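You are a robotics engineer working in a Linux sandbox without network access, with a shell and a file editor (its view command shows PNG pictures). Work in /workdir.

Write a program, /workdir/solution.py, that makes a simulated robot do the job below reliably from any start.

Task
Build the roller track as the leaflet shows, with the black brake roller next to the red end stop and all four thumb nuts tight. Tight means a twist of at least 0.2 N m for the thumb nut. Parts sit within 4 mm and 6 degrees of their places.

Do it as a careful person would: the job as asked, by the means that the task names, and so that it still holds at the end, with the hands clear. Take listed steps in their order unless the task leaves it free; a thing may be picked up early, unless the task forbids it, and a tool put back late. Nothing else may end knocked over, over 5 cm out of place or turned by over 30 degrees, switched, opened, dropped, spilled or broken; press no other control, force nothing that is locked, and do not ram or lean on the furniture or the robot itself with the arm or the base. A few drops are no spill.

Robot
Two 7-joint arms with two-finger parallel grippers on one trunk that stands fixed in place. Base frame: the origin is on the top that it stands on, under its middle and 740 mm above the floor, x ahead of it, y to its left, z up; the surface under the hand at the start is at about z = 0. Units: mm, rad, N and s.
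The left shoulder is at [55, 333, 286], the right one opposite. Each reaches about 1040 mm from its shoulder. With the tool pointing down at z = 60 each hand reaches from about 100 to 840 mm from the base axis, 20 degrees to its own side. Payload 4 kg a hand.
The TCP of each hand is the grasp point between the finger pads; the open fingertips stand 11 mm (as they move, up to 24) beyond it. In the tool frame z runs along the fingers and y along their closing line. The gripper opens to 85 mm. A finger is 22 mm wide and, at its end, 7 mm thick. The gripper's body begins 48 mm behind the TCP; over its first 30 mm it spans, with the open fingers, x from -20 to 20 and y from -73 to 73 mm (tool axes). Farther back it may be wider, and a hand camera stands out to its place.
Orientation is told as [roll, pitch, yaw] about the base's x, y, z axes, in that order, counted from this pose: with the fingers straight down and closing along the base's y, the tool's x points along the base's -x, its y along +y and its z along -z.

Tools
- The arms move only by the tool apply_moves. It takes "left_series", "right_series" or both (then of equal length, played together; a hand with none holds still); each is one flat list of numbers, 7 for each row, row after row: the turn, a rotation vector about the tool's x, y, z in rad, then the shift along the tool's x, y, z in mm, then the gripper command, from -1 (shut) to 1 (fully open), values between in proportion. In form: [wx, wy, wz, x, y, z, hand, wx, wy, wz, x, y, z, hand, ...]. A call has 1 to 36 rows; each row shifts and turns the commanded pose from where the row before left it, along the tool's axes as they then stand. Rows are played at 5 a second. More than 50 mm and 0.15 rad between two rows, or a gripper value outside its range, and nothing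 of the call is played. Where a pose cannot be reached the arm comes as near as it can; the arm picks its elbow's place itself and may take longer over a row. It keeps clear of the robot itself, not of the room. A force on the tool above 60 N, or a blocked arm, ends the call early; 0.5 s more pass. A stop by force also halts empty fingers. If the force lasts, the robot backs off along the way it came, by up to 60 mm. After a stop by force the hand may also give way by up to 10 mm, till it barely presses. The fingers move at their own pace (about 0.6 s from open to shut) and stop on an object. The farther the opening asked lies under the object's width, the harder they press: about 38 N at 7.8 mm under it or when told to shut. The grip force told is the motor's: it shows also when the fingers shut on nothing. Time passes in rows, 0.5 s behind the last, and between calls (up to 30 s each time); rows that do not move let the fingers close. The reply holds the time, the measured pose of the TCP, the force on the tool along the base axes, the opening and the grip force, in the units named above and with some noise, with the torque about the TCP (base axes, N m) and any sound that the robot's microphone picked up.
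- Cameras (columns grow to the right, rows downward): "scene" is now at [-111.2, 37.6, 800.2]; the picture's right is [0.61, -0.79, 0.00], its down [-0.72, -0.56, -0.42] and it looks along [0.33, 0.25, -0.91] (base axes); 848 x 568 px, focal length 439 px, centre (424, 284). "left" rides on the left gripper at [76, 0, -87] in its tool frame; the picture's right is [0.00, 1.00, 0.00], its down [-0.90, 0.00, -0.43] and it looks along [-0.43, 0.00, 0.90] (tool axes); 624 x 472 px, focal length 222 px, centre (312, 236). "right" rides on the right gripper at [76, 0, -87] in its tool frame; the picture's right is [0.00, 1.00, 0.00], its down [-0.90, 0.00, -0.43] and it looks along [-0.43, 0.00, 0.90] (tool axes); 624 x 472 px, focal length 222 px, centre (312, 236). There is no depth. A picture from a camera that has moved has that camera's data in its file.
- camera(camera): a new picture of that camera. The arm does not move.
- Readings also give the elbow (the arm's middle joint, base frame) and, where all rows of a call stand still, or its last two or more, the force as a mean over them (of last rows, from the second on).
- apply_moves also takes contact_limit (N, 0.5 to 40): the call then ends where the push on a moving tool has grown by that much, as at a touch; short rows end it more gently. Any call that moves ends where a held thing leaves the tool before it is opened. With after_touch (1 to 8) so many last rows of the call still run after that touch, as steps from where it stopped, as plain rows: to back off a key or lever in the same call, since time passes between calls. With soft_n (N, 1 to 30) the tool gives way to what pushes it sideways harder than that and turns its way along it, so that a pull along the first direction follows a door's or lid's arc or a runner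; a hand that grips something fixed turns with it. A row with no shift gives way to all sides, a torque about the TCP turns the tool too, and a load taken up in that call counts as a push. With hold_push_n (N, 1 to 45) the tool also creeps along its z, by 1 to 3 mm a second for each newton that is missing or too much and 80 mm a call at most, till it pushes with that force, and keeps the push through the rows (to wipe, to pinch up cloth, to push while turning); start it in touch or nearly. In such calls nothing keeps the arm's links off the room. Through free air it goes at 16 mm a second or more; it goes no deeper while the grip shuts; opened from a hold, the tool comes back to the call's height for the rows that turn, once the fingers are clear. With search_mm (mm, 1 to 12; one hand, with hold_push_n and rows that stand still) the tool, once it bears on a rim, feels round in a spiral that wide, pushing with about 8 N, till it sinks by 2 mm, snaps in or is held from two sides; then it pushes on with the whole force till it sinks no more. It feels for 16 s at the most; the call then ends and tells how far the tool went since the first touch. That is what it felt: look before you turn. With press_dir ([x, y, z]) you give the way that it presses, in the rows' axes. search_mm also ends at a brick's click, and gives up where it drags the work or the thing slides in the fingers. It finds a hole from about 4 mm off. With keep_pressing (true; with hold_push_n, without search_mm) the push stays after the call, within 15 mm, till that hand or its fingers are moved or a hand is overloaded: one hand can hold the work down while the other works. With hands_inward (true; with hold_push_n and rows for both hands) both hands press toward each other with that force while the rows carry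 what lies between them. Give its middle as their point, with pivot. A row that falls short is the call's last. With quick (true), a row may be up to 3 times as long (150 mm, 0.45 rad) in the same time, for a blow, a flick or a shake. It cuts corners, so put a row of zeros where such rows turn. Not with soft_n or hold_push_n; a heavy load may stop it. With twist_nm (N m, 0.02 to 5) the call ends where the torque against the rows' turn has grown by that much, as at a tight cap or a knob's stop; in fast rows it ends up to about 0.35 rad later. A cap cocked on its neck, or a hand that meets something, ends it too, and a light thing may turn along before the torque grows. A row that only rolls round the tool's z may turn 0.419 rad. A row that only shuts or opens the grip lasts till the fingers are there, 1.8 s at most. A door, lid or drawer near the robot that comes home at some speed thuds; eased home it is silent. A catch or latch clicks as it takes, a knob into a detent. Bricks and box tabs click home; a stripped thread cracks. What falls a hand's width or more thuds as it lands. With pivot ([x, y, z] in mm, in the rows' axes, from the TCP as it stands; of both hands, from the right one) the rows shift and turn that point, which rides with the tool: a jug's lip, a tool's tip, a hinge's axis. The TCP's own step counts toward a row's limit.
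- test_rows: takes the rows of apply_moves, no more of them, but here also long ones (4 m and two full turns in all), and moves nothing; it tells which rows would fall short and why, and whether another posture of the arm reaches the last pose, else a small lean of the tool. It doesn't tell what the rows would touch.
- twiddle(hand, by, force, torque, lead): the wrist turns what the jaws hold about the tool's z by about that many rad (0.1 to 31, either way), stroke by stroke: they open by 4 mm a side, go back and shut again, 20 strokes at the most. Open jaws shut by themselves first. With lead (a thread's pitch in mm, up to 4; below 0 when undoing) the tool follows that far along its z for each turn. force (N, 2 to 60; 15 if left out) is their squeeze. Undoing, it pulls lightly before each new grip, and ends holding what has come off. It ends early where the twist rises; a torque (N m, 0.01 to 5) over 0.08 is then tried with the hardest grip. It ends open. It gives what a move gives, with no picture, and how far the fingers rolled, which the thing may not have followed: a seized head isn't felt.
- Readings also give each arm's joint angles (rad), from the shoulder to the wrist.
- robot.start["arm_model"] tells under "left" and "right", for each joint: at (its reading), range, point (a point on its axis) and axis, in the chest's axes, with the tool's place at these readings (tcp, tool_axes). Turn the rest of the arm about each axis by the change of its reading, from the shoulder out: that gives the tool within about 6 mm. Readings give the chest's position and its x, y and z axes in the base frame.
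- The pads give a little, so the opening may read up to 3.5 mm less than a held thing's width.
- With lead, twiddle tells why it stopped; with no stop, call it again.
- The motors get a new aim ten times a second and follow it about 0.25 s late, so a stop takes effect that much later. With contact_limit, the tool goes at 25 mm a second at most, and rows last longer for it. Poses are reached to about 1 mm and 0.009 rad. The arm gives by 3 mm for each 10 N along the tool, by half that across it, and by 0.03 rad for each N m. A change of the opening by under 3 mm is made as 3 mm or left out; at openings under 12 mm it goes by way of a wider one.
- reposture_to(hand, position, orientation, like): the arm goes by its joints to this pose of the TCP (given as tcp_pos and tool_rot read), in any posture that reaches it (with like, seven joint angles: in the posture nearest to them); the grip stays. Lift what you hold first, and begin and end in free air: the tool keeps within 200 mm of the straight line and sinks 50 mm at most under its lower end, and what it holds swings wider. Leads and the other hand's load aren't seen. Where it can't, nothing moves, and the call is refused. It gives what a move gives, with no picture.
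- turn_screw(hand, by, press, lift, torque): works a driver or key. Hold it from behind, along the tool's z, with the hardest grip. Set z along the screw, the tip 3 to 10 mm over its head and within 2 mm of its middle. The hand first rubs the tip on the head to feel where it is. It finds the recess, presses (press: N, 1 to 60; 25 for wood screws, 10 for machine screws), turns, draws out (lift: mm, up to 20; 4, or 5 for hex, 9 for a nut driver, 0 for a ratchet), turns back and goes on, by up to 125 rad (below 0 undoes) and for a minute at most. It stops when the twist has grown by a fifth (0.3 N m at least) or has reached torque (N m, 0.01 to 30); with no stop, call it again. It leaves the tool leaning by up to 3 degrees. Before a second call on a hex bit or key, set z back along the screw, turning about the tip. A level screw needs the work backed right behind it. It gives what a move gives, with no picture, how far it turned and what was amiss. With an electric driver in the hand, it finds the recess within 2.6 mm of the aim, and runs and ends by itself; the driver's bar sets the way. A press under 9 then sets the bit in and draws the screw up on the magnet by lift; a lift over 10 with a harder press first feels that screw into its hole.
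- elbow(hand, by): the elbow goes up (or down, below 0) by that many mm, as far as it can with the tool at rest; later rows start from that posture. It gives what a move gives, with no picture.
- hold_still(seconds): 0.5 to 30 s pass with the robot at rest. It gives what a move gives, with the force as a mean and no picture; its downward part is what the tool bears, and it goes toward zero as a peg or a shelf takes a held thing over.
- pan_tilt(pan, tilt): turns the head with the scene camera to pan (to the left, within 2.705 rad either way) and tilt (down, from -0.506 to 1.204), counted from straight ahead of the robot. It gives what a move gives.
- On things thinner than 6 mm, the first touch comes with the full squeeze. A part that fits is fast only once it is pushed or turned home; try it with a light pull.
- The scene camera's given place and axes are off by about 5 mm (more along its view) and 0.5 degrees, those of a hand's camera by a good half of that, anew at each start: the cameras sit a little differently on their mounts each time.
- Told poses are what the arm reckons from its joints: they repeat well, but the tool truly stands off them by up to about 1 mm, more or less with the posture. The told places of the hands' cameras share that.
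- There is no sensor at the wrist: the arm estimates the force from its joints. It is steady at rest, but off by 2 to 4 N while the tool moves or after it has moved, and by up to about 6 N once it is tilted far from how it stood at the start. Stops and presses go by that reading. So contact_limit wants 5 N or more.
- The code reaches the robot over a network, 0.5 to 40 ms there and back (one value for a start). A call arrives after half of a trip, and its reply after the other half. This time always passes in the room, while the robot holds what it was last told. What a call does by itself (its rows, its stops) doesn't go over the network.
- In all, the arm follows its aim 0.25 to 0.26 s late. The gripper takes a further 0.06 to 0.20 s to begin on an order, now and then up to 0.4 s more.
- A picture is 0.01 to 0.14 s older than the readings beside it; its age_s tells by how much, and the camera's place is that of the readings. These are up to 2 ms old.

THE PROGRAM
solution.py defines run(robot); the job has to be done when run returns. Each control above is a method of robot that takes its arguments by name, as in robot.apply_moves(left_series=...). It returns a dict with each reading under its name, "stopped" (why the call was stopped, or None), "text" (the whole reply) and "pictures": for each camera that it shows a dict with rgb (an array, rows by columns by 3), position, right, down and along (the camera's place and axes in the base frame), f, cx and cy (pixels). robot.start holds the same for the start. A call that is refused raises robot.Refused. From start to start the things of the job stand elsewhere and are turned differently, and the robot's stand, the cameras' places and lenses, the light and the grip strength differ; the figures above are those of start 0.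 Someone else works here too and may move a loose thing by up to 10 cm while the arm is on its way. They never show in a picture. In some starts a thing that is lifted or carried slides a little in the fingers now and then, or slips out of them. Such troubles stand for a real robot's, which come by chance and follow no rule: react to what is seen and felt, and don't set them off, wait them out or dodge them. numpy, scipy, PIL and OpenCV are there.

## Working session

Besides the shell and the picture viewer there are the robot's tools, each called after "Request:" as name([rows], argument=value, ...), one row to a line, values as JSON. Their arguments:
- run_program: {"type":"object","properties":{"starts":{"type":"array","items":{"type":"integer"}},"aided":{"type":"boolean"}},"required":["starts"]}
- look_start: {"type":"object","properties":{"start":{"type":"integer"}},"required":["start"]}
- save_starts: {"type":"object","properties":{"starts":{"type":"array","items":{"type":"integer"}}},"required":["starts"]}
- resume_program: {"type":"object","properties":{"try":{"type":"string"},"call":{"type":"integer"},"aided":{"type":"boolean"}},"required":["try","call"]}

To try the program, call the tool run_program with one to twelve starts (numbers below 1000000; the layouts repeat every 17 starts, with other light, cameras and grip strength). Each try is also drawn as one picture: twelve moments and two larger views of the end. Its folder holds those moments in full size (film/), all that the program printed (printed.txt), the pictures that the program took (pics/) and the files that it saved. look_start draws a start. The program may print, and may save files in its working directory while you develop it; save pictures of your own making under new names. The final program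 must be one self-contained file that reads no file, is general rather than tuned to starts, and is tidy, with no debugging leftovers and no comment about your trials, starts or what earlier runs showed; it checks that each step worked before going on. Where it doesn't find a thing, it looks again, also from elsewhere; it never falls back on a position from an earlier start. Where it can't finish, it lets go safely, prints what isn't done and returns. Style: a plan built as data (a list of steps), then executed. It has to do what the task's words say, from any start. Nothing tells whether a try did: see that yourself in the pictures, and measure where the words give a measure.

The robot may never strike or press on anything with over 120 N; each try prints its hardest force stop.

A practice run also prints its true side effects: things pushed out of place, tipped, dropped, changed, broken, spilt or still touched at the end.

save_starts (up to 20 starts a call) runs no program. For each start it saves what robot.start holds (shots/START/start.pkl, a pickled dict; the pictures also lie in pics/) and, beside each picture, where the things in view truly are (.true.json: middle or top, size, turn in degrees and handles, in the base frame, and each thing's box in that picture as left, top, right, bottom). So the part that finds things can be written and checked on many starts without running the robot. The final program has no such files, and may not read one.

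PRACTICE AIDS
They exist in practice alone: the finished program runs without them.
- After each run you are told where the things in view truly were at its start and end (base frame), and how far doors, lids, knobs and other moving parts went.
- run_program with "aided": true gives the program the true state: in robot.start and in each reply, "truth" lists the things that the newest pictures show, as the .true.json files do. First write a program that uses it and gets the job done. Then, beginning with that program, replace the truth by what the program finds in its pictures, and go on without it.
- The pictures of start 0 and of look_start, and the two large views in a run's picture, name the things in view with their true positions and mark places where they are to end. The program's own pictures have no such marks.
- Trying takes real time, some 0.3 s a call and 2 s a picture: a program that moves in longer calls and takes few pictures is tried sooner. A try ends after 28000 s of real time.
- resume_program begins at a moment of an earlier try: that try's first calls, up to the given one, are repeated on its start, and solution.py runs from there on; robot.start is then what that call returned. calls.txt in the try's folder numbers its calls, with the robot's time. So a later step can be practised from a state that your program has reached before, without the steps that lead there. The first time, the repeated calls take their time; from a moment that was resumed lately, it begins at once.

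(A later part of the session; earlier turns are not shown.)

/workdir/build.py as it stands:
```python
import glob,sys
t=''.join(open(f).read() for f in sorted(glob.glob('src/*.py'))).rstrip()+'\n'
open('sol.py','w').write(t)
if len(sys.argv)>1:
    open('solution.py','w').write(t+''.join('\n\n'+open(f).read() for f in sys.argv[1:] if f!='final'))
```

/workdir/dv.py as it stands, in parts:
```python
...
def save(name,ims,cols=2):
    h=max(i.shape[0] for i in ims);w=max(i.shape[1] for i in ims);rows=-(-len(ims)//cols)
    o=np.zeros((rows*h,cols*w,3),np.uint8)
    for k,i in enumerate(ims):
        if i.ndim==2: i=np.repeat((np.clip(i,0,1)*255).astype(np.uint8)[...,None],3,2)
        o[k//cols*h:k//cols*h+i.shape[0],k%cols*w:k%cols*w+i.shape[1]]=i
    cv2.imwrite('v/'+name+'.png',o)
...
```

Request:
run_program(starts=[1000,1001,1002,1003,1004,1005,1006,1007])

```text
start 1000: the program ran to its end; ended at 800 s after 482 calls; force stops 0; side effects: none; picture: runs/055_start1000/film.png
truly, at the start (base frame, mm): track roller middle [117.0, 216.0, 22.0], turned 102.0 degrees; track roller middle [126.0, 174.0, 22.0], turned 102.0 degrees; track roller middle [144.0, 90.0, 22.0], turned 102.0 degrees; track roller middle [153.0, 48.0, 22.0], turned 102.0 degrees; brake roller middle [133.0, 138.0, 22.0], turned 102.0 degrees; end stop middle [653.0, -329.0, 26.0], turned -40.0 degrees; guide rail middle [339.0, -387.0, 16.0], turned 28.0 degrees; guide rail middle [521.0, -323.0, 16.0], turned 45.0 degrees; thumb nut middle [566.0, -449.0, 8.0], turned 157.0 degrees; thumb nut middle [401.0, -558.0, 8.0], turned 169.0 degrees; thumb nut middle [499.0, -440.0, 8.0], turned 15.0 degrees; thumb nut middle [680.0, -424.0, 8.0], turned -176.0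 degrees; peel bar middle [601.0, -594.0, 14.0], turned -45.0 degrees; leaflet middle [523.0, 67.0, 133.0], turned -45.0 degrees; roll guide middle [643.0, -523.0, 27.0], turned -45.0 degrees; roll guide middle [679.0, -559.0, 27.0], turned -45.0 degrees
truly, at the end (base frame, mm): track roller middle [325.0, -176.0, 30.0], turned 135.0 degrees; track roller middle [290.0, -141.0, 30.0], turned 135.0 degrees; track roller middle [254.0, -105.0, 30.0], turned 135.0 degrees; track roller middle [219.0, -70.0, 30.0], turned 135.0 degrees; brake roller middle [360.0, -212.0, 30.0], turned 135.0 degrees; end stop middle [390.0, -240.0, 40.0], turned -45.0 degrees; guide rail middle [259.0, -207.0, 56.0], turned -45.0 degrees; guide rail middle [356.0, -111.0, 56.0], turned 135.0 degrees; thumb nut middle [152.0, -100.0, 56.0], turned -106.0 degrees; thumb nut middle [367.0, -315.0, 56.0], turned 133.0 degrees; thumb nut middle [248.0, -4.0, 56.0], turned 21.0 degrees; thumb nut middle [463.0, -218.0, 56.0], turned 168.0 degrees
The track is built.

start 1001: the program ran to its end; ended at 832 s after 508 calls; force stops 0; side effects: none; picture: runs/055_start1001/film.png
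truly, at the start (base frame, mm): track roller middle [107.0, 209.0, 22.0], turned 136.0 degrees; track roller middle [138.0, 179.0, 22.0], turned 136.0 degrees; track roller middle [200.0, 119.0, 22.0], turned 136.0 degrees; track roller middle [231.0, 89.0, 22.0], turned 136.0 degrees; brake roller middle [165.0, 153.0, 22.0], turned 136.0 degrees; end stop middle [733.0, -306.0, 26.0], turned -6.0 degrees; guide rail middle [370.0, -397.0, 16.0], turned -140.0 degrees; guide rail middle [565.0, -322.0, 16.0], turned 45.0 degrees; thumb nut middle [347.0, -503.0, 8.0], turned -36.0 degrees; thumb nut middle [523.0, -599.0, 8.0], turned 96.0 degrees; thumb nut middle [525.0, -467.0, 8.0], turned 140.0 degrees; thumb nut middle [649.0, -364.0, 8.0], turned -166.0 degrees; leaflet middle [515.0, 77.0, 133.0], turned -45.0 degrees; peel bar middle [601.0, -594.0, 14.0], turned -45.0 degrees; roll guide middle [643.0, -523.0, 27.0], turned -45.0 degrees; roll guide middle [679.0, -559.0, 27.0], turned -45.0 degrees
truly, at the end (base frame, mm): track roller middle [325.0, -177.0, 30.0], turned -45.0 degrees; track roller middle [289.0, -142.0, 30.0], turned -45.0 degrees; track roller middle [254.0, -106.0, 30.0], turned 135.0 degrees; track roller middle [219.0, -71.0, 30.0], turned 135.0 degrees; brake roller middle [360.0, -213.0, 30.0], turned 135.0 degrees; end stop middle [389.0, -241.0, 40.0], turned -45.0 degrees; guide rail middle [260.0, -207.0, 56.0], turned 135.0 degrees; guide rail middle [357.0, -111.0, 56.0], turned 135.0 degrees; thumb nut middle [367.0, -315.0, 56.0], turned -84.0 degrees; thumb nut middle [248.0, -4.0, 56.0], turned 132.0 degrees; thumb nut middle [152.0, -100.0, 56.0], turned 106.0 degrees; thumb nut middle [463.0, -219.0, 56.0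], turned 172.0 degrees
fit thumb nut 1: stopped in row 15 (right hand): the held thing left the tool; the commanded pose is now the measured one
The track is built.

start 1002: the program ran to its end; ended at 903 s after 536 calls; force stops 0; side effects: none; picture: runs/055_start1002/film.png
truly, at the start (base frame, mm): track roller middle [440.0, 378.0, 22.0], turned 70.0 degrees; track roller middle [425.0, 338.0, 22.0], turned 70.0 degrees; track roller middle [396.0, 257.0, 22.0], turned 70.0 degrees; track roller middle [381.0, 217.0, 22.0], turned 70.0 degrees; brake roller middle [412.0, 303.0, 22.0], turned 70.0 degrees; end stop middle [542.0, -380.0, 26.0], turned -85.0 degrees; guide rail middle [302.0, -225.0, 16.0], turned -174.0 degrees; guide rail middle [387.0, -293.0, 16.0], turned -1.0 degrees; thumb nut middle [158.0, -363.0, 8.0], turned -101.0 degrees; thumb nut middle [207.0, -460.0, 8.0], turned 120.0 degrees; thumb nut middle [213.0, -396.0, 8.0], turned 89.0 degrees; thumb nut middle [388.0, -413.0, 8.0], turned 38.0 degrees; leaflet middle [611.0, -45.0, 133.0], turned -89.0 degrees; roller rest middle [411.0, 300.0, 6.0], turned -110.0 degrees
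truly, at the end (base frame, mm): track roller middle [306.0, -54.0, 30.0], turned 90.0 degrees; track roller middle [305.0, -4.0, 30.0], turned 90.0 degrees; track roller middle [306.0, 46.0, 30.0], turned 90.0 degrees; track roller middle [306.0, 95.0, 30.0], turned 90.0 degrees; brake roller middle [305.0, -105.0, 30.0], turned 90.0 degrees; end stop middle [307.0, -145.0, 40.0], turned -90.0 degrees; guide rail middle [237.0, -30.0, 56.0], turned -90.0 degrees; guide rail middle [374.0, -30.0, 56.0], turned -90.0 degrees; thumb nut middle [237.0, -182.0, 56.0], turned -174.0 degrees; thumb nut middle [237.0, 122.0, 56.0], turned 48.0 degrees; thumb nut middle [373.0, 122.0, 56.0], turned -7.0 degrees; thumb nut middle [373.0, -182.0, 56.0], turned 18.0 degrees; yellow route label middle [266.0, 656.0, 75.0], turned -90.0 degrees; label dispenser middle [301.0, 778.0, 38.0], turned -90.0 degrees; narrow label roll middle [405.0, -705.0, 37.0], turned 0.0 degrees; print head middle [305.0, -705.0, 19.0], turned -90.0 degrees
fit guide rail 2: stopped in row 6 (right hand): the held thing left the tool; the commanded pose is now the measured one
The track is built.

start 1003: the program ran to its end; ended at 835 s after 489 calls; force stops 0; side effects: none; picture: runs/055_start1003/film.png
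truly, at the start (base frame, mm): track roller middle [188.0, 785.0, 22.0], turned 118.0 degrees; track roller middle [208.0, 747.0, 22.0], turned 118.0 degrees; track roller middle [248.0, 671.0, 22.0], turned 118.0 degrees; track roller middle [268.0, 632.0, 22.0], turned 118.0 degrees; brake roller middle [225.0, 713.0, 22.0], turned 118.0 degrees; end stop middle [462.0, 21.0, 26.0], turned -160.0 degrees; guide rail middle [445.0, 307.0, 16.0], turned 95.0 degrees; guide rail middle [203.0, 133.0, 16.0], turned -14.0 degrees; thumb nut middle [210.0, -33.0, 8.0], turned 0.0 degrees; thumb nut middle [98.0, 32.0, 8.0], turned 36.0 degrees; thumb nut middle [200.0, 41.0, 8.0], turned -43.0 degrees; thumb nut middle [347.0, 27.0, 8.0], turned 11.0 degrees; leaflet middle [619.0, 390.0, 133.0], turned -90.0 degrees; network card middle [380.0, -150.0, 26.0], turned -90.0 degrees; roll guide middle [285.0, -125.0, 27.0], turned -90.0 degrees; roll guide middle [285.0, -175.0, 27.0], turned -90.0 degrees
truly, at the end (base frame, mm): track roller middle [305.0, 346.0, 30.0], turned 90.0 degrees; track roller middle [305.0, 496.0, 30.0], turned 90.0 degrees; track roller middle [304.0, 396.0, 30.0], turned 90.0 degrees; track roller middle [305.0, 445.0, 30.0], turned 90.0 degrees; brake roller middle [305.0, 295.0, 30.0], turned 90.0 degrees; end stop middle [304.0, 255.0, 40.0], turned -90.0 degrees; guide rail middle [373.0, 369.0, 56.0], turned 90.0 degrees; guide rail middle [236.0, 371.0, 56.0], turned 90.0 degrees; thumb nut middle [373.0, 522.0, 56.0], turned 9.0 degrees; thumb nut middle [237.0, 218.0, 56.0], turned -39.0 degrees; thumb nut middle [237.0, 522.0, 56.0], turned 10.0 degrees; thumb nut middle [373.0, 218.0, 56.0], turned -51.0 degrees; spare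 printer cover middle [375.0, -745.0, 32.0], turned -90.0 degrees; battery pack middle [225.0, -780.0, 28.0], turned -90.0 degrees; bearing clip middle [215.0, -665.0, 9.0], turned -90.0 degrees; bearing clip middle [215.0, -720.0, 9.0], turned -90.0 degrees
The track is built.

start 1004: the program ran to its end; ended at 879 s after 513 calls; force stops 0; side effects: none; picture: runs/055_start1004/film.png
truly, at the start (base frame, mm): track roller middle [195.0, 293.0, 22.0], turned 128.0 degrees; track roller middle [222.0, 259.0, 22.0], turned 128.0 degrees; track roller middle [275.0, 191.0, 22.0], turned 128.0 degrees; track roller middle [301.0, 157.0, 22.0], turned 128.0 degrees; brake roller middle [245.0, 229.0, 22.0], turned 128.0 degrees; end stop middle [390.0, -455.0, 26.0], turned -90.0 degrees; guide rail middle [340.0, -345.0, 16.0], turned 0.0 degrees; guide rail middle [361.0, -405.0, 16.0], turned 5.0 degrees; thumb nut middle [281.0, -558.0, 8.0], turned -59.0 degrees; thumb nut middle [271.0, -484.0, 8.0], turned 89.0 degrees; thumb nut middle [224.0, -502.0, 8.0], turned -28.0 degrees; leaflet middle [581.0, -93.0, 133.0], turned -99.0 degrees; network card middle [380.0, -650.0, 26.0], turned -90.0 degrees; roll guide middle [285.0, -625.0, 27.0], turned -90.0 degrees; roll guide middle [285.0, -675.0, 27.0], turned -90.0 degrees; peel bar middle [205.0, -645.0, 14.0], turned -90.0 degrees
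truly, at the end (base frame, mm): track roller middle [304.0, -155.0, 30.0], turned 90.0 degrees; track roller middle [304.0, -104.0, 30.0], turned 90.0 degrees; track roller middle [306.0, -55.0, 30.0], turned 90.0 degrees; track roller middle [305.0, -4.0, 30.0], turned 90.0 degrees; brake roller middle [304.0, -204.0, 30.0], turned 90.0 degrees; end stop middle [305.0, -245.0, 40.0], turned -90.0 degrees; guide rail middle [374.0, -131.0, 56.0], turned -90.0 degrees; guide rail middle [237.0, -129.0, 56.0], turned 90.0 degrees; thumb nut middle [373.0, -282.0, 56.0], turned -152.0 degrees; thumb nut middle [373.0, 22.0, 56.0], turned 160.0 degrees; thumb nut middle [237.0, 22.0, 56.0], turned 124.0 degrees; thumb nut middle [237.0, -282.0, 56.0], turned -52.0 degrees; purple route label middle [266.0, 617.0, 75.0], turned -90.0 degrees; yellow route label middle [266.0, 556.0, 75.0], turned -90.0 degrees; label dispenser middle [301.0, 678.0, 38.0], turned -90.0 degrees; platen roller middle [229.0, -802.0, 17.0], turned 0.0 degrees
fit guide rail 1: the fingers did not get the guide rail
The track is built.

start 1005: the program ran to its end; ended at 996 s after 542 calls; force stops 0; side effects: none; picture: runs/055_start1005/film.png
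truly, at the start (base frame, mm): track roller middle [286.0, 671.0, 22.0], turned 116.0 degrees; track roller middle [305.0, 633.0, 22.0], turned 116.0 degrees; track roller middle [342.0, 555.0, 22.0], turned 116.0 degrees; track roller middle [360.0, 516.0, 22.0], turned 116.0 degrees; brake roller middle [321.0, 599.0, 22.0], turned 116.0 degrees; end stop middle [430.0, -91.0, 26.0], turned -87.0 degrees; guide rail middle [328.0, 53.0, 16.0], turned 4.0 degrees; guide rail middle [340.0, 3.0, 16.0], turned 0.0 degrees; thumb nut middle [32.0, 107.0, 8.0], turned -178.0 degrees; thumb nut middle [98.0, -151.0, 8.0], turned -50.0 degrees; thumb nut middle [305.0, -68.0, 8.0], turned 62.0 degrees; thumb nut middle [224.0, -142.0, 8.0], turned -173.0 degrees; leaflet middle [576.0, 383.0, 133.0], turned -86.0 degrees; roller rest middle [322.0, 596.0, 6.0], turned -64.0 degrees; network card middle [380.0, -250.0, 26.0], turned -90.0 degrees; roll guide middle [285.0, -225.0, 27.0], turned -90.0 degrees
truly, at the end (base frame, mm): track roller middle [304.0, 245.0, 30.0], turned 90.0 degrees; track roller middle [303.0, 296.0, 30.0], turned 90.0 degrees; track roller middle [304.0, 346.0, 30.0], turned 90.0 degrees; track roller middle [305.0, 396.0, 30.0], turned 90.0 degrees; brake roller middle [306.0, 195.0, 30.0], turned 90.0 degrees; end stop middle [305.0, 155.0, 40.0], turned -90.0 degrees; guide rail middle [236.0, 271.0, 56.0], turned -90.0 degrees; guide rail middle [373.0, 270.0, 56.0], turned 90.0 degrees; thumb nut middle [373.0, 118.0, 56.0], turned -173.0 degrees; thumb nut middle [237.0, 118.0, 56.0], turned -129.0 degrees; thumb nut middle [237.0, 422.0, 56.0], turned 94.0 degrees; thumb nut middle [373.0, 422.0, 56.0], turned -178.0 degrees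; spare printer base middle [301.0, -620.0, 28.0], turned -90.0 degrees; bearing clip middle [215.0, -765.0, 9.0], turned -90.0 degrees; spare printer cover middle [375.0, -845.0, 32.0], turned -90.0 degrees; bearing clip middle [215.0, -820.0, 9.0], turned -90.0 degrees
The track is built.

start 1006: the program ran to its end; ended at 841 s after 489 calls; force stops 0; side effects: none; picture: runs/055_start1006/film.png
truly, at the start (base frame, mm): track roller middle [414.0, 470.0, 22.0], turned 85.0 degrees; track roller middle [411.0, 427.0, 22.0], turned 85.0 degrees; track roller middle [403.0, 342.0, 22.0], turned 85.0 degrees; track roller middle [399.0, 299.0, 22.0], turned 85.0 degrees; brake roller middle [407.0, 390.0, 22.0], turned 85.0 degrees; end stop middle [447.0, -269.0, 26.0], turned -79.0 degrees; guide rail middle [430.0, 21.0, 16.0], turned 86.0 degrees; guide rail middle [189.0, -197.0, 16.0], turned -176.0 degrees; thumb nut middle [156.0, -314.0, 8.0], turned -166.0 degrees; thumb nut middle [150.0, -375.0, 8.0], turned -51.0 degrees; thumb nut middle [315.0, -262.0, 8.0], turned 99.0 degrees; thumb nut middle [422.0, -330.0, 8.0], turned -145.0 degrees; roller rest middle [407.0, 387.0, 6.0], turned -95.0 degrees; leaflet middle [592.0, 33.0, 133.0], turned -97.0 degrees
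truly, at the end (base frame, mm): track roller middle [305.0, 45.0, 30.0], turned 90.0 degrees; track roller middle [306.0, 96.0, 30.0], turned 90.0 degrees; track roller middle [305.0, 145.0, 30.0], turned 90.0 degrees; track roller middle [305.0, 196.0, 30.0], turned 90.0 degrees; brake roller middle [304.0, -5.0, 30.0], turned 90.0 degrees; end stop middle [305.0, -45.0, 40.0], turned -90.0 degrees; guide rail middle [373.0, 70.0, 56.0], turned 90.0 degrees; guide rail middle [237.0, 70.0, 56.0], turned -90.0 degrees; thumb nut middle [237.0, -82.0, 56.0], turned 87.0 degrees; thumb nut middle [373.0, -82.0, 56.0], turned -157.0 degrees; thumb nut middle [237.0, 222.0, 56.0], turned -31.0 degrees; thumb nut middle [373.0, 222.0, 56.0], turned -163.0 degrees; narrow label roll middle [405.0, -605.0, 37.0], turned 0.0 degrees; print head middle [305.0, -605.0, 19.0], turned -90.0 degrees; platen roller middle [229.0, -602.0, 17.0], turned 0.0 degrees; spare printer base middle [301.0, -820.0, 28.0], turned -90.0 degrees
The track is built.

start 1007: the program ran to its end; ended at 828 s after 482 calls; force stops 0; side effects: none; picture: runs/055_start1007/film.png
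truly, at the start (base frame, mm): track roller middle [383.0, 825.0, 22.0], turned 75.0 degrees; track roller middle [372.0, 784.0, 22.0], turned 75.0 degrees; track roller middle [350.0, 701.0, 22.0], turned 75.0 degrees; track roller middle [339.0, 659.0, 22.0], turned 75.0 degrees; brake roller middle [362.0, 747.0, 22.0], turned 75.0 degrees; end stop middle [425.0, 29.0, 26.0], turned -71.0 degrees; guide rail middle [299.0, 215.0, 16.0], turned 175.0 degrees; guide rail middle [353.0, 132.0, 16.0], turned -176.0 degrees; thumb nut middle [87.0, 140.0, 8.0], turned -157.0 degrees; thumb nut middle [143.0, 128.0, 8.0], turned 90.0 degrees; thumb nut middle [239.0, 21.0, 8.0], turned 146.0 degrees; thumb nut middle [297.0, 15.0, 8.0], turned 113.0 degrees; roller rest middle [362.0, 745.0, 6.0], turned -105.0 degrees; network card middle [380.0, -100.0, 26.0], turned -90.0 degrees; roll guide middle [285.0, -75.0, 27.0], turned -90.0 degrees; roll guide middle [285.0, -125.0, 27.0], turned -90.0 degrees
truly, at the end (base frame, mm): track roller middle [305.0, 395.0, 30.0], turned 90.0 degrees; track roller middle [306.0, 446.0, 30.0], turned 90.0 degrees; track roller middle [306.0, 495.0, 30.0], turned 90.0 degrees; track roller middle [306.0, 546.0, 30.0], turned 90.0 degrees; brake roller middle [304.0, 346.0, 30.0], turned -90.0 degrees; end stop middle [305.0, 305.0, 40.0], turned -90.0 degrees; guide rail middle [237.0, 420.0, 56.0], turned -90.0 degrees; guide rail middle [372.0, 420.0, 56.0], turned -90.0 degrees; thumb nut middle [373.0, 268.0, 56.0], turned 116.0 degrees; thumb nut middle [237.0, 268.0, 56.0], turned 26.0 degrees; thumb nut middle [373.0, 572.0, 56.0], turned 153.0 degrees; thumb nut middle [237.0, 572.0, 56.0], turned -177.0 degrees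; spare printer cover middle [375.0, -695.0, 32.0], turned -90.0 degrees; battery pack middle [225.0, -730.0, 28.0], turned -90.0 degrees; bearing clip middle [215.0, -670.0, 9.0], turned -90.0 degrees; bearing clip middle [215.0, -615.0, 9.0], turned -90.0 degrees
The track is built.
```

Request:
run_program(starts=[1008,1009,1010,1011,1012,1013,1014,1015,1016])

```text
start 1008: the program ran to its end; ended at 1078 s after 579 calls; force stops 0; side effects: none; picture: runs/056_start1008/film.png
truly, at the start (base frame, mm): track roller middle [143.0, 811.0, 22.0], turned 127.0 degrees; track roller middle [169.0, 776.0, 22.0], turned 127.0 degrees; track roller middle [220.0, 707.0, 22.0], turned 127.0 degrees; track roller middle [246.0, 673.0, 22.0], turned 127.0 degrees; brake roller middle [191.0, 746.0, 22.0], turned 127.0 degrees; end stop middle [338.0, 37.0, 26.0], turned -172.0 degrees; guide rail middle [328.0, 205.0, 16.0], turned -1.0 degrees; guide rail middle [307.0, 152.0, 16.0], turned -1.0 degrees; thumb nut middle [98.0, 63.0, 8.0], turned -175.0 degrees; thumb nut middle [168.0, 86.0, 8.0], turned -2.0 degrees; thumb nut middle [286.0, 53.0, 8.0], turned 86.0 degrees; thumb nut middle [288.0, 5.0, 8.0], turned 84.0 degrees; leaflet middle [501.0, 472.0, 133.0], turned -86.0 degrees; network card middle [330.0, -100.0, 26.0], turned -90.0 degrees; roll guide middle [235.0, -75.0, 27.0], turned -90.0 degrees; roll guide middle [235.0, -125.0, 27.0], turned -90.0 degrees
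truly, at the end (base frame, mm): track roller middle [255.0, 395.0, 30.0], turned 90.0 degrees; track roller middle [255.0, 546.0, 30.0], turned 90.0 degrees; track roller middle [254.0, 446.0, 30.0], turned 90.0 degrees; track roller middle [254.0, 496.0, 30.0], turned 90.0 degrees; brake roller middle [254.0, 346.0, 30.0], turned 90.0 degrees; end stop middle [255.0, 305.0, 40.0], turned -90.0 degrees; guide rail middle [186.0, 421.0, 56.0], turned 90.0 degrees; guide rail middle [322.0, 420.0, 56.0], turned 90.0 degrees; thumb nut middle [323.0, 268.0, 56.0], turned 103.0 degrees; thumb nut middle [187.0, 268.0, 56.0], turned -61.0 degrees; thumb nut middle [187.0, 572.0, 56.0], turned 140.0 degrees; thumb nut middle [323.0, 572.0, 56.0], turned 93.0 degrees; spare printer cover middle [325.0, -695.0, 32.0], turned -90.0 degrees; battery pack middle [175.0, -730.0, 28.0], turned -90.0 degrees; bearing clip middle [165.0, -670.0, 9.0], turned -90.0 degrees; bearing clip middle [165.0, -615.0, 9.0], turned -90.0 degrees
The track is built.

start 1009: the program ran to its end; ended at 974 s after 549 calls; force stops 0; side effects: none; picture: runs/056_start1009/film.png
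truly, at the start (base frame, mm): track roller middle [240.0, 901.0, 22.0], turned 81.0 degrees; track roller middle [233.0, 859.0, 22.0], turned 81.0 degrees; track roller middle [220.0, 774.0, 22.0], turned 81.0 degrees; track roller middle [213.0, 731.0, 22.0], turned 81.0 degrees; brake roller middle [227.0, 822.0, 22.0], turned 81.0 degrees; end stop middle [384.0, 104.0, 26.0], turned 79.0 degrees; guide rail middle [408.0, 255.0, 16.0], turned 0.0 degrees; guide rail middle [438.0, 205.0, 16.0], turned -2.0 degrees; thumb nut middle [74.0, 159.0, 8.0], turned 175.0 degrees; thumb nut middle [185.0, 48.0, 8.0], turned 174.0 degrees; thumb nut middle [131.0, 236.0, 8.0], turned 111.0 degrees; thumb nut middle [244.0, 84.0, 8.0], turned 75.0 degrees; leaflet middle [609.0, 573.0, 133.0], turned -92.0 degrees; network card middle [380.0, -50.0, 26.0], turned -90.0 degrees; roll guide middle [285.0, -25.0, 27.0], turned -90.0 degrees; roll guide middle [285.0, -75.0, 27.0], turned -90.0 degrees
truly, at the end (base frame, mm): track roller middle [305.0, 445.0, 30.0], turned 90.0 degrees; track roller middle [306.0, 496.0, 30.0], turned 90.0 degrees; track roller middle [304.0, 545.0, 30.0], turned 90.0 degrees; track roller middle [305.0, 596.0, 30.0], turned 90.0 degrees; brake roller middle [304.0, 395.0, 30.0], turned 90.0 degrees; end stop middle [305.0, 355.0, 40.0], turned 90.0 degrees; guide rail middle [373.0, 469.0, 56.0], turned -90.0 degrees; guide rail middle [237.0, 470.0, 56.0], turned 90.0 degrees; thumb nut middle [237.0, 318.0, 56.0], turned 125.0 degrees; thumb nut middle [373.0, 622.0, 56.0], turned 147.0 degrees; thumb nut middle [373.0, 318.0, 56.0], turned 16.0 degrees; thumb nut middle [237.0, 622.0, 56.0], turned 114.0 degrees; battery pack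 middle [225.0, -680.0, 28.0], turned -90.0 degrees; spare printer cover middle [375.0, -645.0, 32.0], turned -90.0 degrees; bearing clip middle [215.0, -620.0, 9.0], turned -90.0 degrees; bearing clip middle [215.0, -565.0, 9.0], turned -90.0 degrees
The track is built.

start 1010: the program ran to its end; ended at 960 s after 549 calls; force stops 0; side effects: none; picture: runs/056_start1010/film.png
truly, at the start (base frame, mm): track roller middle [284.0, 596.0, 22.0], turned 92.0 degrees; track roller middle [285.0, 553.0, 22.0], turned 92.0 degrees; track roller middle [288.0, 467.0, 22.0], turned 92.0 degrees; track roller middle [289.0, 424.0, 22.0], turned 92.0 degrees; brake roller middle [286.0, 515.0, 22.0], turned 92.0 degrees; end stop middle [558.0, -95.0, 26.0], turned -76.0 degrees; guide rail middle [281.0, -41.0, 16.0], turned 1.0 degrees; guide rail middle [247.0, -95.0, 16.0], turned -4.0 degrees; thumb nut middle [129.0, -149.0, 8.0], turned 2.0 degrees; thumb nut middle [132.0, -249.0, 8.0], turned 163.0 degrees; thumb nut middle [368.0, -198.0, 8.0], turned 29.0 degrees; thumb nut middle [294.0, -201.0, 8.0], turned 23.0 degrees; leaflet middle [564.0, 217.0, 133.0], turned -77.0 degrees; roller rest middle [287.0, 512.0, 6.0], turned -88.0 degrees
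truly, at the end (base frame, mm): track roller middle [306.0, 145.0, 30.0], turned 90.0 degrees; track roller middle [305.0, 196.0, 30.0], turned 90.0 degrees; track roller middle [305.0, 245.0, 30.0], turned 90.0 degrees; track roller middle [305.0, 295.0, 30.0], turned 90.0 degrees; brake roller middle [304.0, 95.0, 30.0], turned 90.0 degrees; end stop middle [305.0, 55.0, 40.0], turned -90.0 degrees; guide rail middle [237.0, 169.0, 56.0], turned 90.0 degrees; guide rail middle [374.0, 170.0, 56.0], turned -90.0 degrees; thumb nut middle [237.0, 322.0, 56.0], turned -34.0 degrees; thumb nut middle [373.0, 322.0, 56.0], turned 38.0 degrees; thumb nut middle [373.0, 18.0, 56.0], turned 15.0 degrees; thumb nut middle [237.0, 18.0, 56.0], turned -36.0 degrees; yellow route label middle [266.0, 856.0, 75.0], turned -90.0 degrees; spare printer base middle [301.0, -720.0, 28.0], turned -90.0 degrees; purple route label middle [266.0, 917.0, 75.0], turned -90.0 degrees; narrow label roll middle [405.0, -505.0, 37.0], turned 0.0 degrees
fit thumb nut 2: the fingers did not get the thumb nut
The track is built.

start 1011: the program ran to its end; ended at 1009 s after 580 calls; force stops 0; side effects: none; picture: runs/056_start1011/film.png
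truly, at the start (base frame, mm): track roller middle [188.0, 692.0, 22.0], turned 114.0 degrees; track roller middle [205.0, 653.0, 22.0], turned 114.0 degrees; track roller middle [240.0, 574.0, 22.0], turned 114.0 degrees; track roller middle [258.0, 535.0, 22.0], turned 114.0 degrees; brake roller middle [221.0, 618.0, 22.0], turned 114.0 degrees; end stop middle [437.0, -86.0, 26.0], turned 124.0 degrees; guide rail middle [241.0, 51.0, 16.0], turned 2.0 degrees; guide rail middle [335.0, 4.0, 16.0], turned 1.0 degrees; thumb nut middle [185.0, -52.0, 8.0], turned 153.0 degrees; thumb nut middle [108.0, -159.0, 8.0], turned 177.0 degrees; thumb nut middle [291.0, -52.0, 8.0], turned -5.0 degrees; thumb nut middle [283.0, -147.0, 8.0], turned 90.0 degrees; roller rest middle [222.0, 616.0, 6.0], turned -66.0 degrees; leaflet middle [574.0, 303.0, 133.0], turned -93.0 degrees; roll guide middle [285.0, -225.0, 27.0], turned -90.0 degrees; network card middle [380.0, -250.0, 26.0], turned -90.0 degrees
truly, at the end (base frame, mm): track roller middle [305.0, 246.0, 30.0], turned 90.0 degrees; track roller middle [304.0, 295.0, 30.0], turned 90.0 degrees; track roller middle [305.0, 346.0, 30.0], turned 90.0 degrees; track roller middle [305.0, 396.0, 30.0], turned 90.0 degrees; brake roller middle [305.0, 195.0, 30.0], turned 90.0 degrees; end stop middle [306.0, 155.0, 40.0], turned -90.0 degrees; guide rail middle [237.0, 269.0, 56.0], turned -90.0 degrees; guide rail middle [374.0, 271.0, 56.0], turned -90.0 degrees; thumb nut middle [237.0, 118.0, 56.0], turned 85.0 degrees; thumb nut middle [373.0, 118.0, 56.0], turned -161.0 degrees; thumb nut middle [237.0, 422.0, 56.0], turned -45.0 degrees; thumb nut middle [373.0, 422.0, 56.0], turned 89.0 degrees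; spare printer base middle [301.0, -620.0, 28.0], turned -90.0 degrees; bearing clip middle [215.0, -765.0, 9.0], turned -90.0 degrees; spare printer cover middle [375.0, -845.0, 32.0], turned -90.0 degrees; bearing clip middle [215.0, -820.0, 9.0], turned -90.0 degrees
fit the end stop: stopped in row 5 (left hand): the held thing left the tool; the commanded pose is now the measured one
fit the end stop: stopped in row 5 (left hand): the held thing left the tool; the commanded pose is now the measured one
fit guide rail 2: stopped in row 4 (right hand): the held thing left the tool; the commanded pose is now the measured one
The track is built.

start 1012: the program ran to its end; ended at 394 s after 227 calls; force stops 1, the hardest at 80 N; side effects: none; picture: runs/056_start1012/film.png
truly, at the start (base frame, mm): track roller middle [176.0, 461.0, 22.0], turned 108.0 degrees; track roller middle [190.0, 420.0, 22.0], turned 108.0 degrees; track roller middle [216.0, 338.0, 22.0], turned 108.0 degrees; track roller middle [230.0, 297.0, 22.0], turned 108.0 degrees; brake roller middle [201.0, 384.0, 22.0], turned 108.0 degrees; end stop middle [415.0, -238.0, 26.0], turned -95.0 degrees; guide rail middle [101.0, -152.0, 16.0], turned 178.0 degrees; guide rail middle [340.0, -197.0, 16.0], turned 0.0 degrees; thumb nut middle [147.0, -256.0, 8.0], turned 91.0 degrees; thumb nut middle [288.0, -331.0, 8.0], turned 54.0 degrees; thumb nut middle [282.0, -253.0, 8.0], turned 60.0 degrees; thumb nut middle [500.0, -306.0, 8.0], turned -158.0 degrees; leaflet middle [548.0, 77.0, 133.0], turned -77.0 degrees; yellow route label middle [266.0, 756.0, 75.0], turned -90.0 degrees; roller rest middle [202.0, 382.0, 6.0], turned -72.0 degrees
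truly, at the end (base frame, mm): track roller middle [382.0, 353.0, 14.0], turned 135.0 degrees; track roller middle [319.0, 143.0, 34.0], turned 97.0 degrees; track roller middle [302.0, 139.0, 57.0], turned 88.0 degrees; track roller middle [304.0, 196.0, 30.0], turned 90.0 degrees; brake roller middle [203.0, 379.0, 22.0], turned 108.0 degrees; end stop middle [415.0, -238.0, 26.0], turned -95.0 degrees; guide rail middle [101.0, -152.0, 16.0], turned 178.0 degrees; guide rail middle [340.0, -197.0, 16.0], turned 0.0 degrees; thumb nut middle [147.0, -256.0, 8.0], turned 91.0 degrees; thumb nut middle [288.0, -331.0, 8.0], turned 54.0 degrees; thumb nut middle [282.0, -253.0, 8.0], turned 60.0 degrees; thumb nut middle [500.0, -306.0, 8.0], turned -158.0 degrees; narrow label roll middle [405.0, -605.0, 37.0], turned 0.0 degrees; print head middle [305.0, -605.0, 19.0], turned -90.0 degrees; platen roller middle [229.0, -603.0, 17.0], turned 0.0 degrees; spare printer base middle [301.0, -820.0, 28.0], turned -90.0 degrees
fit track roller 2: the track roller is not in its seat
fit track roller 2: the track roller is not in the fingers as it should be
fit track roller 2: the track roller is not in the fingers as it should be
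fit track roller 2: the track roller is not in the fingers as it should be
fit track roller 2: the track roller is not in its seat
fit track roller 2: stopped in row 2 (left hand): the force on the tool passed its limit at 80 N (the readings are from after the stop); the commanded pose is now the measured one
Not done: fit track roller 2; fit track roller 3; fit track roller 4; fit the brake roller; fit the end stop; fit guide rail 1; fit guide rail 2; fit thumb nut 1; tighten thumb nut 1; fit thumb nut 2; tighten thumb nut 2; fit thumb nut 3; tighten thumb nut 3; fit thumb nut 4; tighten thumb nut 4; check the track

start 1013: the program ran to its end; ended at 839 s after 492 calls; force stops 0; side effects: none; picture: runs/056_start1013/film.png
truly, at the start (base frame, mm): track roller middle [342.0, 493.0, 22.0], turned 65.0 degrees; track roller middle [324.0, 454.0, 22.0], turned 65.0 degrees; track roller middle [287.0, 376.0, 22.0], turned 65.0 degrees; track roller middle [269.0, 337.0, 22.0], turned 65.0 degrees; brake roller middle [308.0, 420.0, 22.0], turned 65.0 degrees; end stop middle [396.0, -285.0, 26.0], turned -56.0 degrees; guide rail middle [340.0, -145.0, 16.0], turned 0.0 degrees; guide rail middle [340.0, -197.0, 16.0], turned 0.0 degrees; thumb nut middle [124.0, -137.0, 8.0], turned 79.0 degrees; thumb nut middle [162.0, -331.0, 8.0], turned 64.0 degrees; thumb nut middle [255.0, -263.0, 8.0], turned 118.0 degrees; thumb nut middle [472.0, -405.0, 8.0], turned -88.0 degrees; leaflet middle [560.0, 98.0, 133.0], turned -91.0 degrees; roller rest middle [306.0, 418.0, 6.0], turned -115.0 degrees; yellow route label middle [266.0, 756.0, 75.0], turned -90.0 degrees
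truly, at the end (base frame, mm): track roller middle [306.0, 195.0, 30.0], turned 90.0 degrees; track roller middle [306.0, 45.0, 30.0], turned 90.0 degrees; track roller middle [305.0, 95.0, 30.0], turned 90.0 degrees; track roller middle [306.0, 145.0, 30.0], turned 90.0 degrees; brake roller middle [306.0, -5.0, 30.0], turned 90.0 degrees; end stop middle [305.0, -45.0, 40.0], turned -90.0 degrees; guide rail middle [238.0, 69.0, 56.0], turned -90.0 degrees; guide rail middle [373.0, 71.0, 56.0], turned 90.0 degrees; thumb nut middle [237.0, -82.0, 56.0], turned 43.0 degrees; thumb nut middle [373.0, -82.0, 56.0], turned 51.0 degrees; thumb nut middle [373.0, 222.0, 56.0], turned -28.0 degrees; thumb nut middle [237.0, 222.0, 56.0], turned -77.0 degrees; narrow label roll middle [405.0, -605.0, 37.0], turned 0.0 degrees; print head middle [305.0, -605.0, 19.0], turned -90.0 degrees; platen roller middle [229.0, -602.0, 17.0], turned 0.0 degrees; spare printer base middle [301.0, -820.0, 28.0], turned -90.0 degrees
The track is built.

start 1014: the program ran to its end; ended at 855 s after 511 calls; force stops 0; side effects: none; picture: runs/056_start1014/film.png
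truly, at the start (base frame, mm): track roller middle [382.0, 505.0, 22.0], turned 80.0 degrees; track roller middle [375.0, 463.0, 22.0], turned 80.0 degrees; track roller middle [360.0, 378.0, 22.0], turned 80.0 degrees; track roller middle [353.0, 336.0, 22.0], turned 80.0 degrees; brake roller middle [368.0, 426.0, 22.0], turned 80.0 degrees; end stop middle [393.0, -277.0, 26.0], turned -87.0 degrees; guide rail middle [345.0, -145.0, 16.0], turned -5.0 degrees; guide rail middle [379.0, -211.0, 16.0], turned 2.0 degrees; thumb nut middle [63.0, -101.0, 8.0], turned -158.0 degrees; thumb nut middle [71.0, -208.0, 8.0], turned -167.0 degrees; thumb nut middle [157.0, -234.0, 8.0], turned 103.0 degrees; thumb nut middle [185.0, -290.0, 8.0], turned -103.0 degrees; leaflet middle [592.0, 201.0, 133.0], turned -88.0 degrees; roller rest middle [368.0, 423.0, 6.0], turned -100.0 degrees
truly, at the end (base frame, mm): track roller middle [306.0, 95.0, 30.0], turned 90.0 degrees; track roller middle [305.0, 46.0, 30.0], turned 90.0 degrees; track roller middle [305.0, 146.0, 30.0], turned 90.0 degrees; track roller middle [306.0, 196.0, 30.0], turned 90.0 degrees; brake roller middle [306.0, -5.0, 30.0], turned 90.0 degrees; end stop middle [305.0, -45.0, 40.0], turned -90.0 degrees; guide rail middle [236.0, 69.0, 56.0], turned -90.0 degrees; guide rail middle [373.0, 71.0, 56.0], turned 90.0 degrees; thumb nut middle [237.0, 222.0, 56.0], turned 146.0 degrees; thumb nut middle [373.0, 222.0, 56.0], turned 38.0 degrees; thumb nut middle [237.0, -82.0, 56.0], turned 26.0 degrees; thumb nut middle [373.0, -82.0, 56.0], turned 178.0 degrees; yellow route label middle [266.0, 756.0, 75.0], turned -90.0 degrees; purple route label middle [266.0, 817.0, 75.0], turned -90.0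 degrees; narrow label roll middle [405.0, -605.0, 37.0], turned 0.0 degrees; print head middle [305.0, -605.0, 19.0], turned -90.0 degrees
fit thumb nut 4: the fingers did not get the thumb nut
The track is built.

start 1015: the program ran to its end; ended at 945 s after 522 calls; force stops 0; side effects: none; picture: runs/056_start1015/film.png
truly, at the start (base frame, mm): track roller middle [263.0, 946.0, 22.0], turned 110.0 degrees; track roller middle [277.0, 906.0, 22.0], turned 110.0 degrees; track roller middle [307.0, 825.0, 22.0], turned 110.0 degrees; track roller middle [322.0, 785.0, 22.0], turned 110.0 degrees; brake roller middle [290.0, 871.0, 22.0], turned 110.0 degrees; end stop middle [407.0, 172.0, 26.0], turned 156.0 degrees; guide rail middle [438.0, 514.0, 16.0], turned -96.0 degrees; guide rail middle [383.0, 312.0, 16.0], turned 0.0 degrees; thumb nut middle [40.0, 183.0, 8.0], turned 7.0 degrees; thumb nut middle [191.0, 99.0, 8.0], turned -12.0 degrees; thumb nut middle [200.0, 194.0, 8.0], turned 81.0 degrees; thumb nut middle [247.0, 257.0, 8.0], turned 62.0 degrees; network card middle [380.0, 0.0, 26.0], turned -90.0 degrees; roll guide middle [285.0, 25.0, 27.0], turned -90.0 degrees; roll guide middle [285.0, -25.0, 27.0], turned -90.0 degrees; narrow label roll middle [405.0, -155.0, 37.0], turned 0.0 degrees
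truly, at the end (base frame, mm): track roller middle [305.0, 545.0, 30.0], turned 90.0 degrees; track roller middle [305.0, 495.0, 30.0], turned 90.0 degrees; track roller middle [306.0, 596.0, 30.0], turned 90.0 degrees; track roller middle [306.0, 646.0, 30.0], turned 90.0 degrees; brake roller middle [306.0, 445.0, 30.0], turned 90.0 degrees; end stop middle [306.0, 405.0, 40.0], turned 90.0 degrees; guide rail middle [373.0, 521.0, 56.0], turned -90.0 degrees; guide rail middle [236.0, 520.0, 56.0], turned 90.0 degrees; thumb nut middle [373.0, 368.0, 56.0], turned -70.0 degrees; thumb nut middle [237.0, 368.0, 56.0], turned -46.0 degrees; thumb nut middle [373.0, 672.0, 56.0], turned -18.0 degrees; battery pack middle [225.0, -630.0, 28.0], turned -90.0 degrees; spare printer cover middle [375.0, -595.0, 32.0], turned -90.0 degrees; bearing clip middle [215.0, -570.0, 9.0], turned -90.0 degrees; bearing clip middle [215.0, -515.0, 9.0], turned -90.0 degrees; spare printer base middle [301.0, -370.0, 28.0], turned -90.0 degrees
The track is built.

start 1016: the program ran to its end; ended at 843 s after 493 calls; force stops 0; side effects: none; picture: runs/056_start1016/film.png
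truly, at the start (base frame, mm): track roller middle [296.0, 422.0, 22.0], turned 99.0 degrees; track roller middle [303.0, 380.0, 22.0], turned 99.0 degrees; track roller middle [317.0, 295.0, 22.0], turned 99.0 degrees; track roller middle [324.0, 253.0, 22.0], turned 99.0 degrees; brake roller middle [309.0, 343.0, 22.0], turned 99.0 degrees; end stop middle [410.0, -323.0, 26.0], turned -91.0 degrees; guide rail middle [217.0, -187.0, 16.0], turned -4.0 degrees; guide rail middle [351.0, -252.0, 16.0], turned -2.0 degrees; thumb nut middle [12.0, -216.0, 8.0], turned -61.0 degrees; thumb nut middle [145.0, -283.0, 8.0], turned 163.0 degrees; thumb nut middle [161.0, -351.0, 8.0], turned 99.0 degrees; thumb nut middle [265.0, -345.0, 8.0], turned 106.0 degrees; leaflet middle [559.0, 61.0, 133.0], turned -89.0 degrees; roller rest middle [310.0, 340.0, 6.0], turned -81.0 degrees
truly, at the end (base frame, mm): track roller middle [255.0, -4.0, 30.0], turned 90.0 degrees; track roller middle [255.0, 45.0, 30.0], turned 90.0 degrees; track roller middle [254.0, 95.0, 30.0], turned 90.0 degrees; track roller middle [254.0, 146.0, 30.0], turned 90.0 degrees; brake roller middle [255.0, -54.0, 30.0], turned 90.0 degrees; end stop middle [256.0, -95.0, 40.0], turned -90.0 degrees; guide rail middle [187.0, 21.0, 56.0], turned 90.0 degrees; guide rail middle [323.0, 20.0, 56.0], turned 90.0 degrees; thumb nut middle [323.0, -132.0, 56.0], turned -79.0 degrees; thumb nut middle [187.0, -132.0, 56.0], turned 100.0 degrees; thumb nut middle [323.0, 172.0, 56.0], turned -54.0 degrees; thumb nut middle [187.0, 172.0, 56.0], turned 25.0 degrees; yellow route label middle [216.0, 706.0, 75.0], turned -90.0 degrees; purple route label middle [216.0, 767.0, 75.0], turned -90.0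 degrees; label dispenser middle [251.0, 828.0, 38.0], turned -90.0 degrees; platen roller middle [179.0, -653.0, 17.0], turned 0.0 degrees
The track is built.
```

View /workdir/runs/056_start1012/film.png

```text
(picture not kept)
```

```bash
cd /workdir; ls runs/056_start1012 runs/056_start1012/pics | tr '\n' ' ' | sed 's/[0-9a-z_]*\.json //g'; echo; sed -n 20,110p runs/056_start1012/calls.txt | cut -c1-200; ls runs/056_start1015/pics | tail -4
```

```text
runs/056_start1012: calls.txt film film.png pics printed.txt solution.py  runs/056_start1012/pics: 000_left.png 000_right.png 000_scene.png 004_right.png 006_right.png 009_right.png 011_right.png 015_left.png 018_left.png 020_left.png 023_left.png 029_right.png 035_right.png 037_right.png 043_right.png 048_left.png 056_left.png 059_left.png 070_left.png 080_left.png 083_left.png 087_left.png 089_left.png 096_left.png 098_left.png 107_left.png 109_left.png 115_left.png 118_left.png 120_left.png 128_left.png 130_left.png 142_left.png 152_left.png 154_left.png 160_left.png 163_left.png 165_left.png 172_left.png 175_left.png 187_left.png 189_left.png 195_left.png 198_left.png 200_left.png 208_left.png 210_left.png 221_left.png 233_left.png 236_left.png 239_left.png 241_left.png 247_left.png 250_left.png 254_left.png 259_left.png 
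20 41.1 s test_rows
21 47.9 s apply_moves
22 48.0 s camera
23 48.2 s test_rows
24 50.0 s apply_moves
25 51.9 s apply_moves
26 53.0 s apply_moves
27 53.1 s camera
28 55.9 s apply_moves
29 55.9 s camera
30 56.9 s apply_moves
31 58.8 s apply_moves
32 60.2 s apply_moves
33 61.5 s apply_moves
34 61.6 s camera
35 68.5 s apply_moves
36 68.6 s test_rows
37 71.3 s apply_moves
38 71.3 s camera
39 71.5 s test_rows
40 72.5 s apply_moves
41 74.4 s apply_moves
42 75.8 s apply_moves
43 76.7 s apply_moves
44 77.6 s apply_moves
45 77.7 s camera
46 81.5 s apply_moves
47 81.5 s camera
48 82.5 s apply_moves
49 83.7 s apply_moves
50 84.8 s apply_moves
51 86.9 s apply_moves
52 88.2 s apply_moves
53 97.0 s apply_moves
54 98.1 s apply_moves
55 100.1 s apply_moves
56 100.1 s camera
57 101.4 s apply_moves
58 102.6 s apply_moves
59 104.5 s apply_moves
60 105.9 s apply_moves
61 114.7 s apply_moves
62 115.6 s apply_moves
63 116.8 s apply_moves
64 116.8 s camera
65 117.8 s apply_moves
66 118.8 s apply_moves
67 118.8 s camera
68 119.1 s test_rows
69 121.3 s apply_moves
70 121.3 s camera
71 122.8 s apply_moves
72 122.8 s camera
73 124.2 s apply_moves
74 124.9 s test_rows
75 125.9 s apply_moves
76 127.8 s apply_moves
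77 128.8 s apply_moves
78 128.8 s camera
79 132.0 s apply_moves
80 132.0 s camera
81 133.0 s apply_moves
82 134.3 s apply_moves
83 135.7 s apply_moves
84 152.4 s apply_moves
85 153.6 s apply_moves
86 155.1 s apply_moves
87 155.1 s camera
88 157.9 s apply_moves
89 157.9 s camera
90 162.0 s apply_moves
91 163.3 s apply_moves
92 164.3 s apply_moves
93 165.6 s apply_moves
94 165.7 s camera
95 165.9 s test_rows
96 167.2 s apply_moves
97 167.2 s camera
98 168.6 s apply_moves
99 168.6 s camera
100 170.0 s apply_moves
101 170.3 s test_rows
102 171.4 s apply_moves
103 172.5 s apply_moves
104 174.5 s apply_moves
105 175.4 s apply_moves
106 175.4 s camera
107 178.7 s apply_moves
108 178.7 s camera
109 179.7 s apply_moves
110 180.8 s apply_moves
573_left.json
573_left.png
575_left.json
575_left.png
```

```bash
cd /workdir && cat > _t.py <<'E'
from dv import *
r='runs/056_start1012/pics/'
save('a',[cv2.imread(r+n+'_left.png') for n in ('048','056','059','070','080','083')],3)
save('b',[cv2.imread('runs/056_start1015/pics/'+n+'_left.png') for n in ('573','575')],2)
E
python3 _t.py; python3 build.py dev.py
```

```text
(no output)
```

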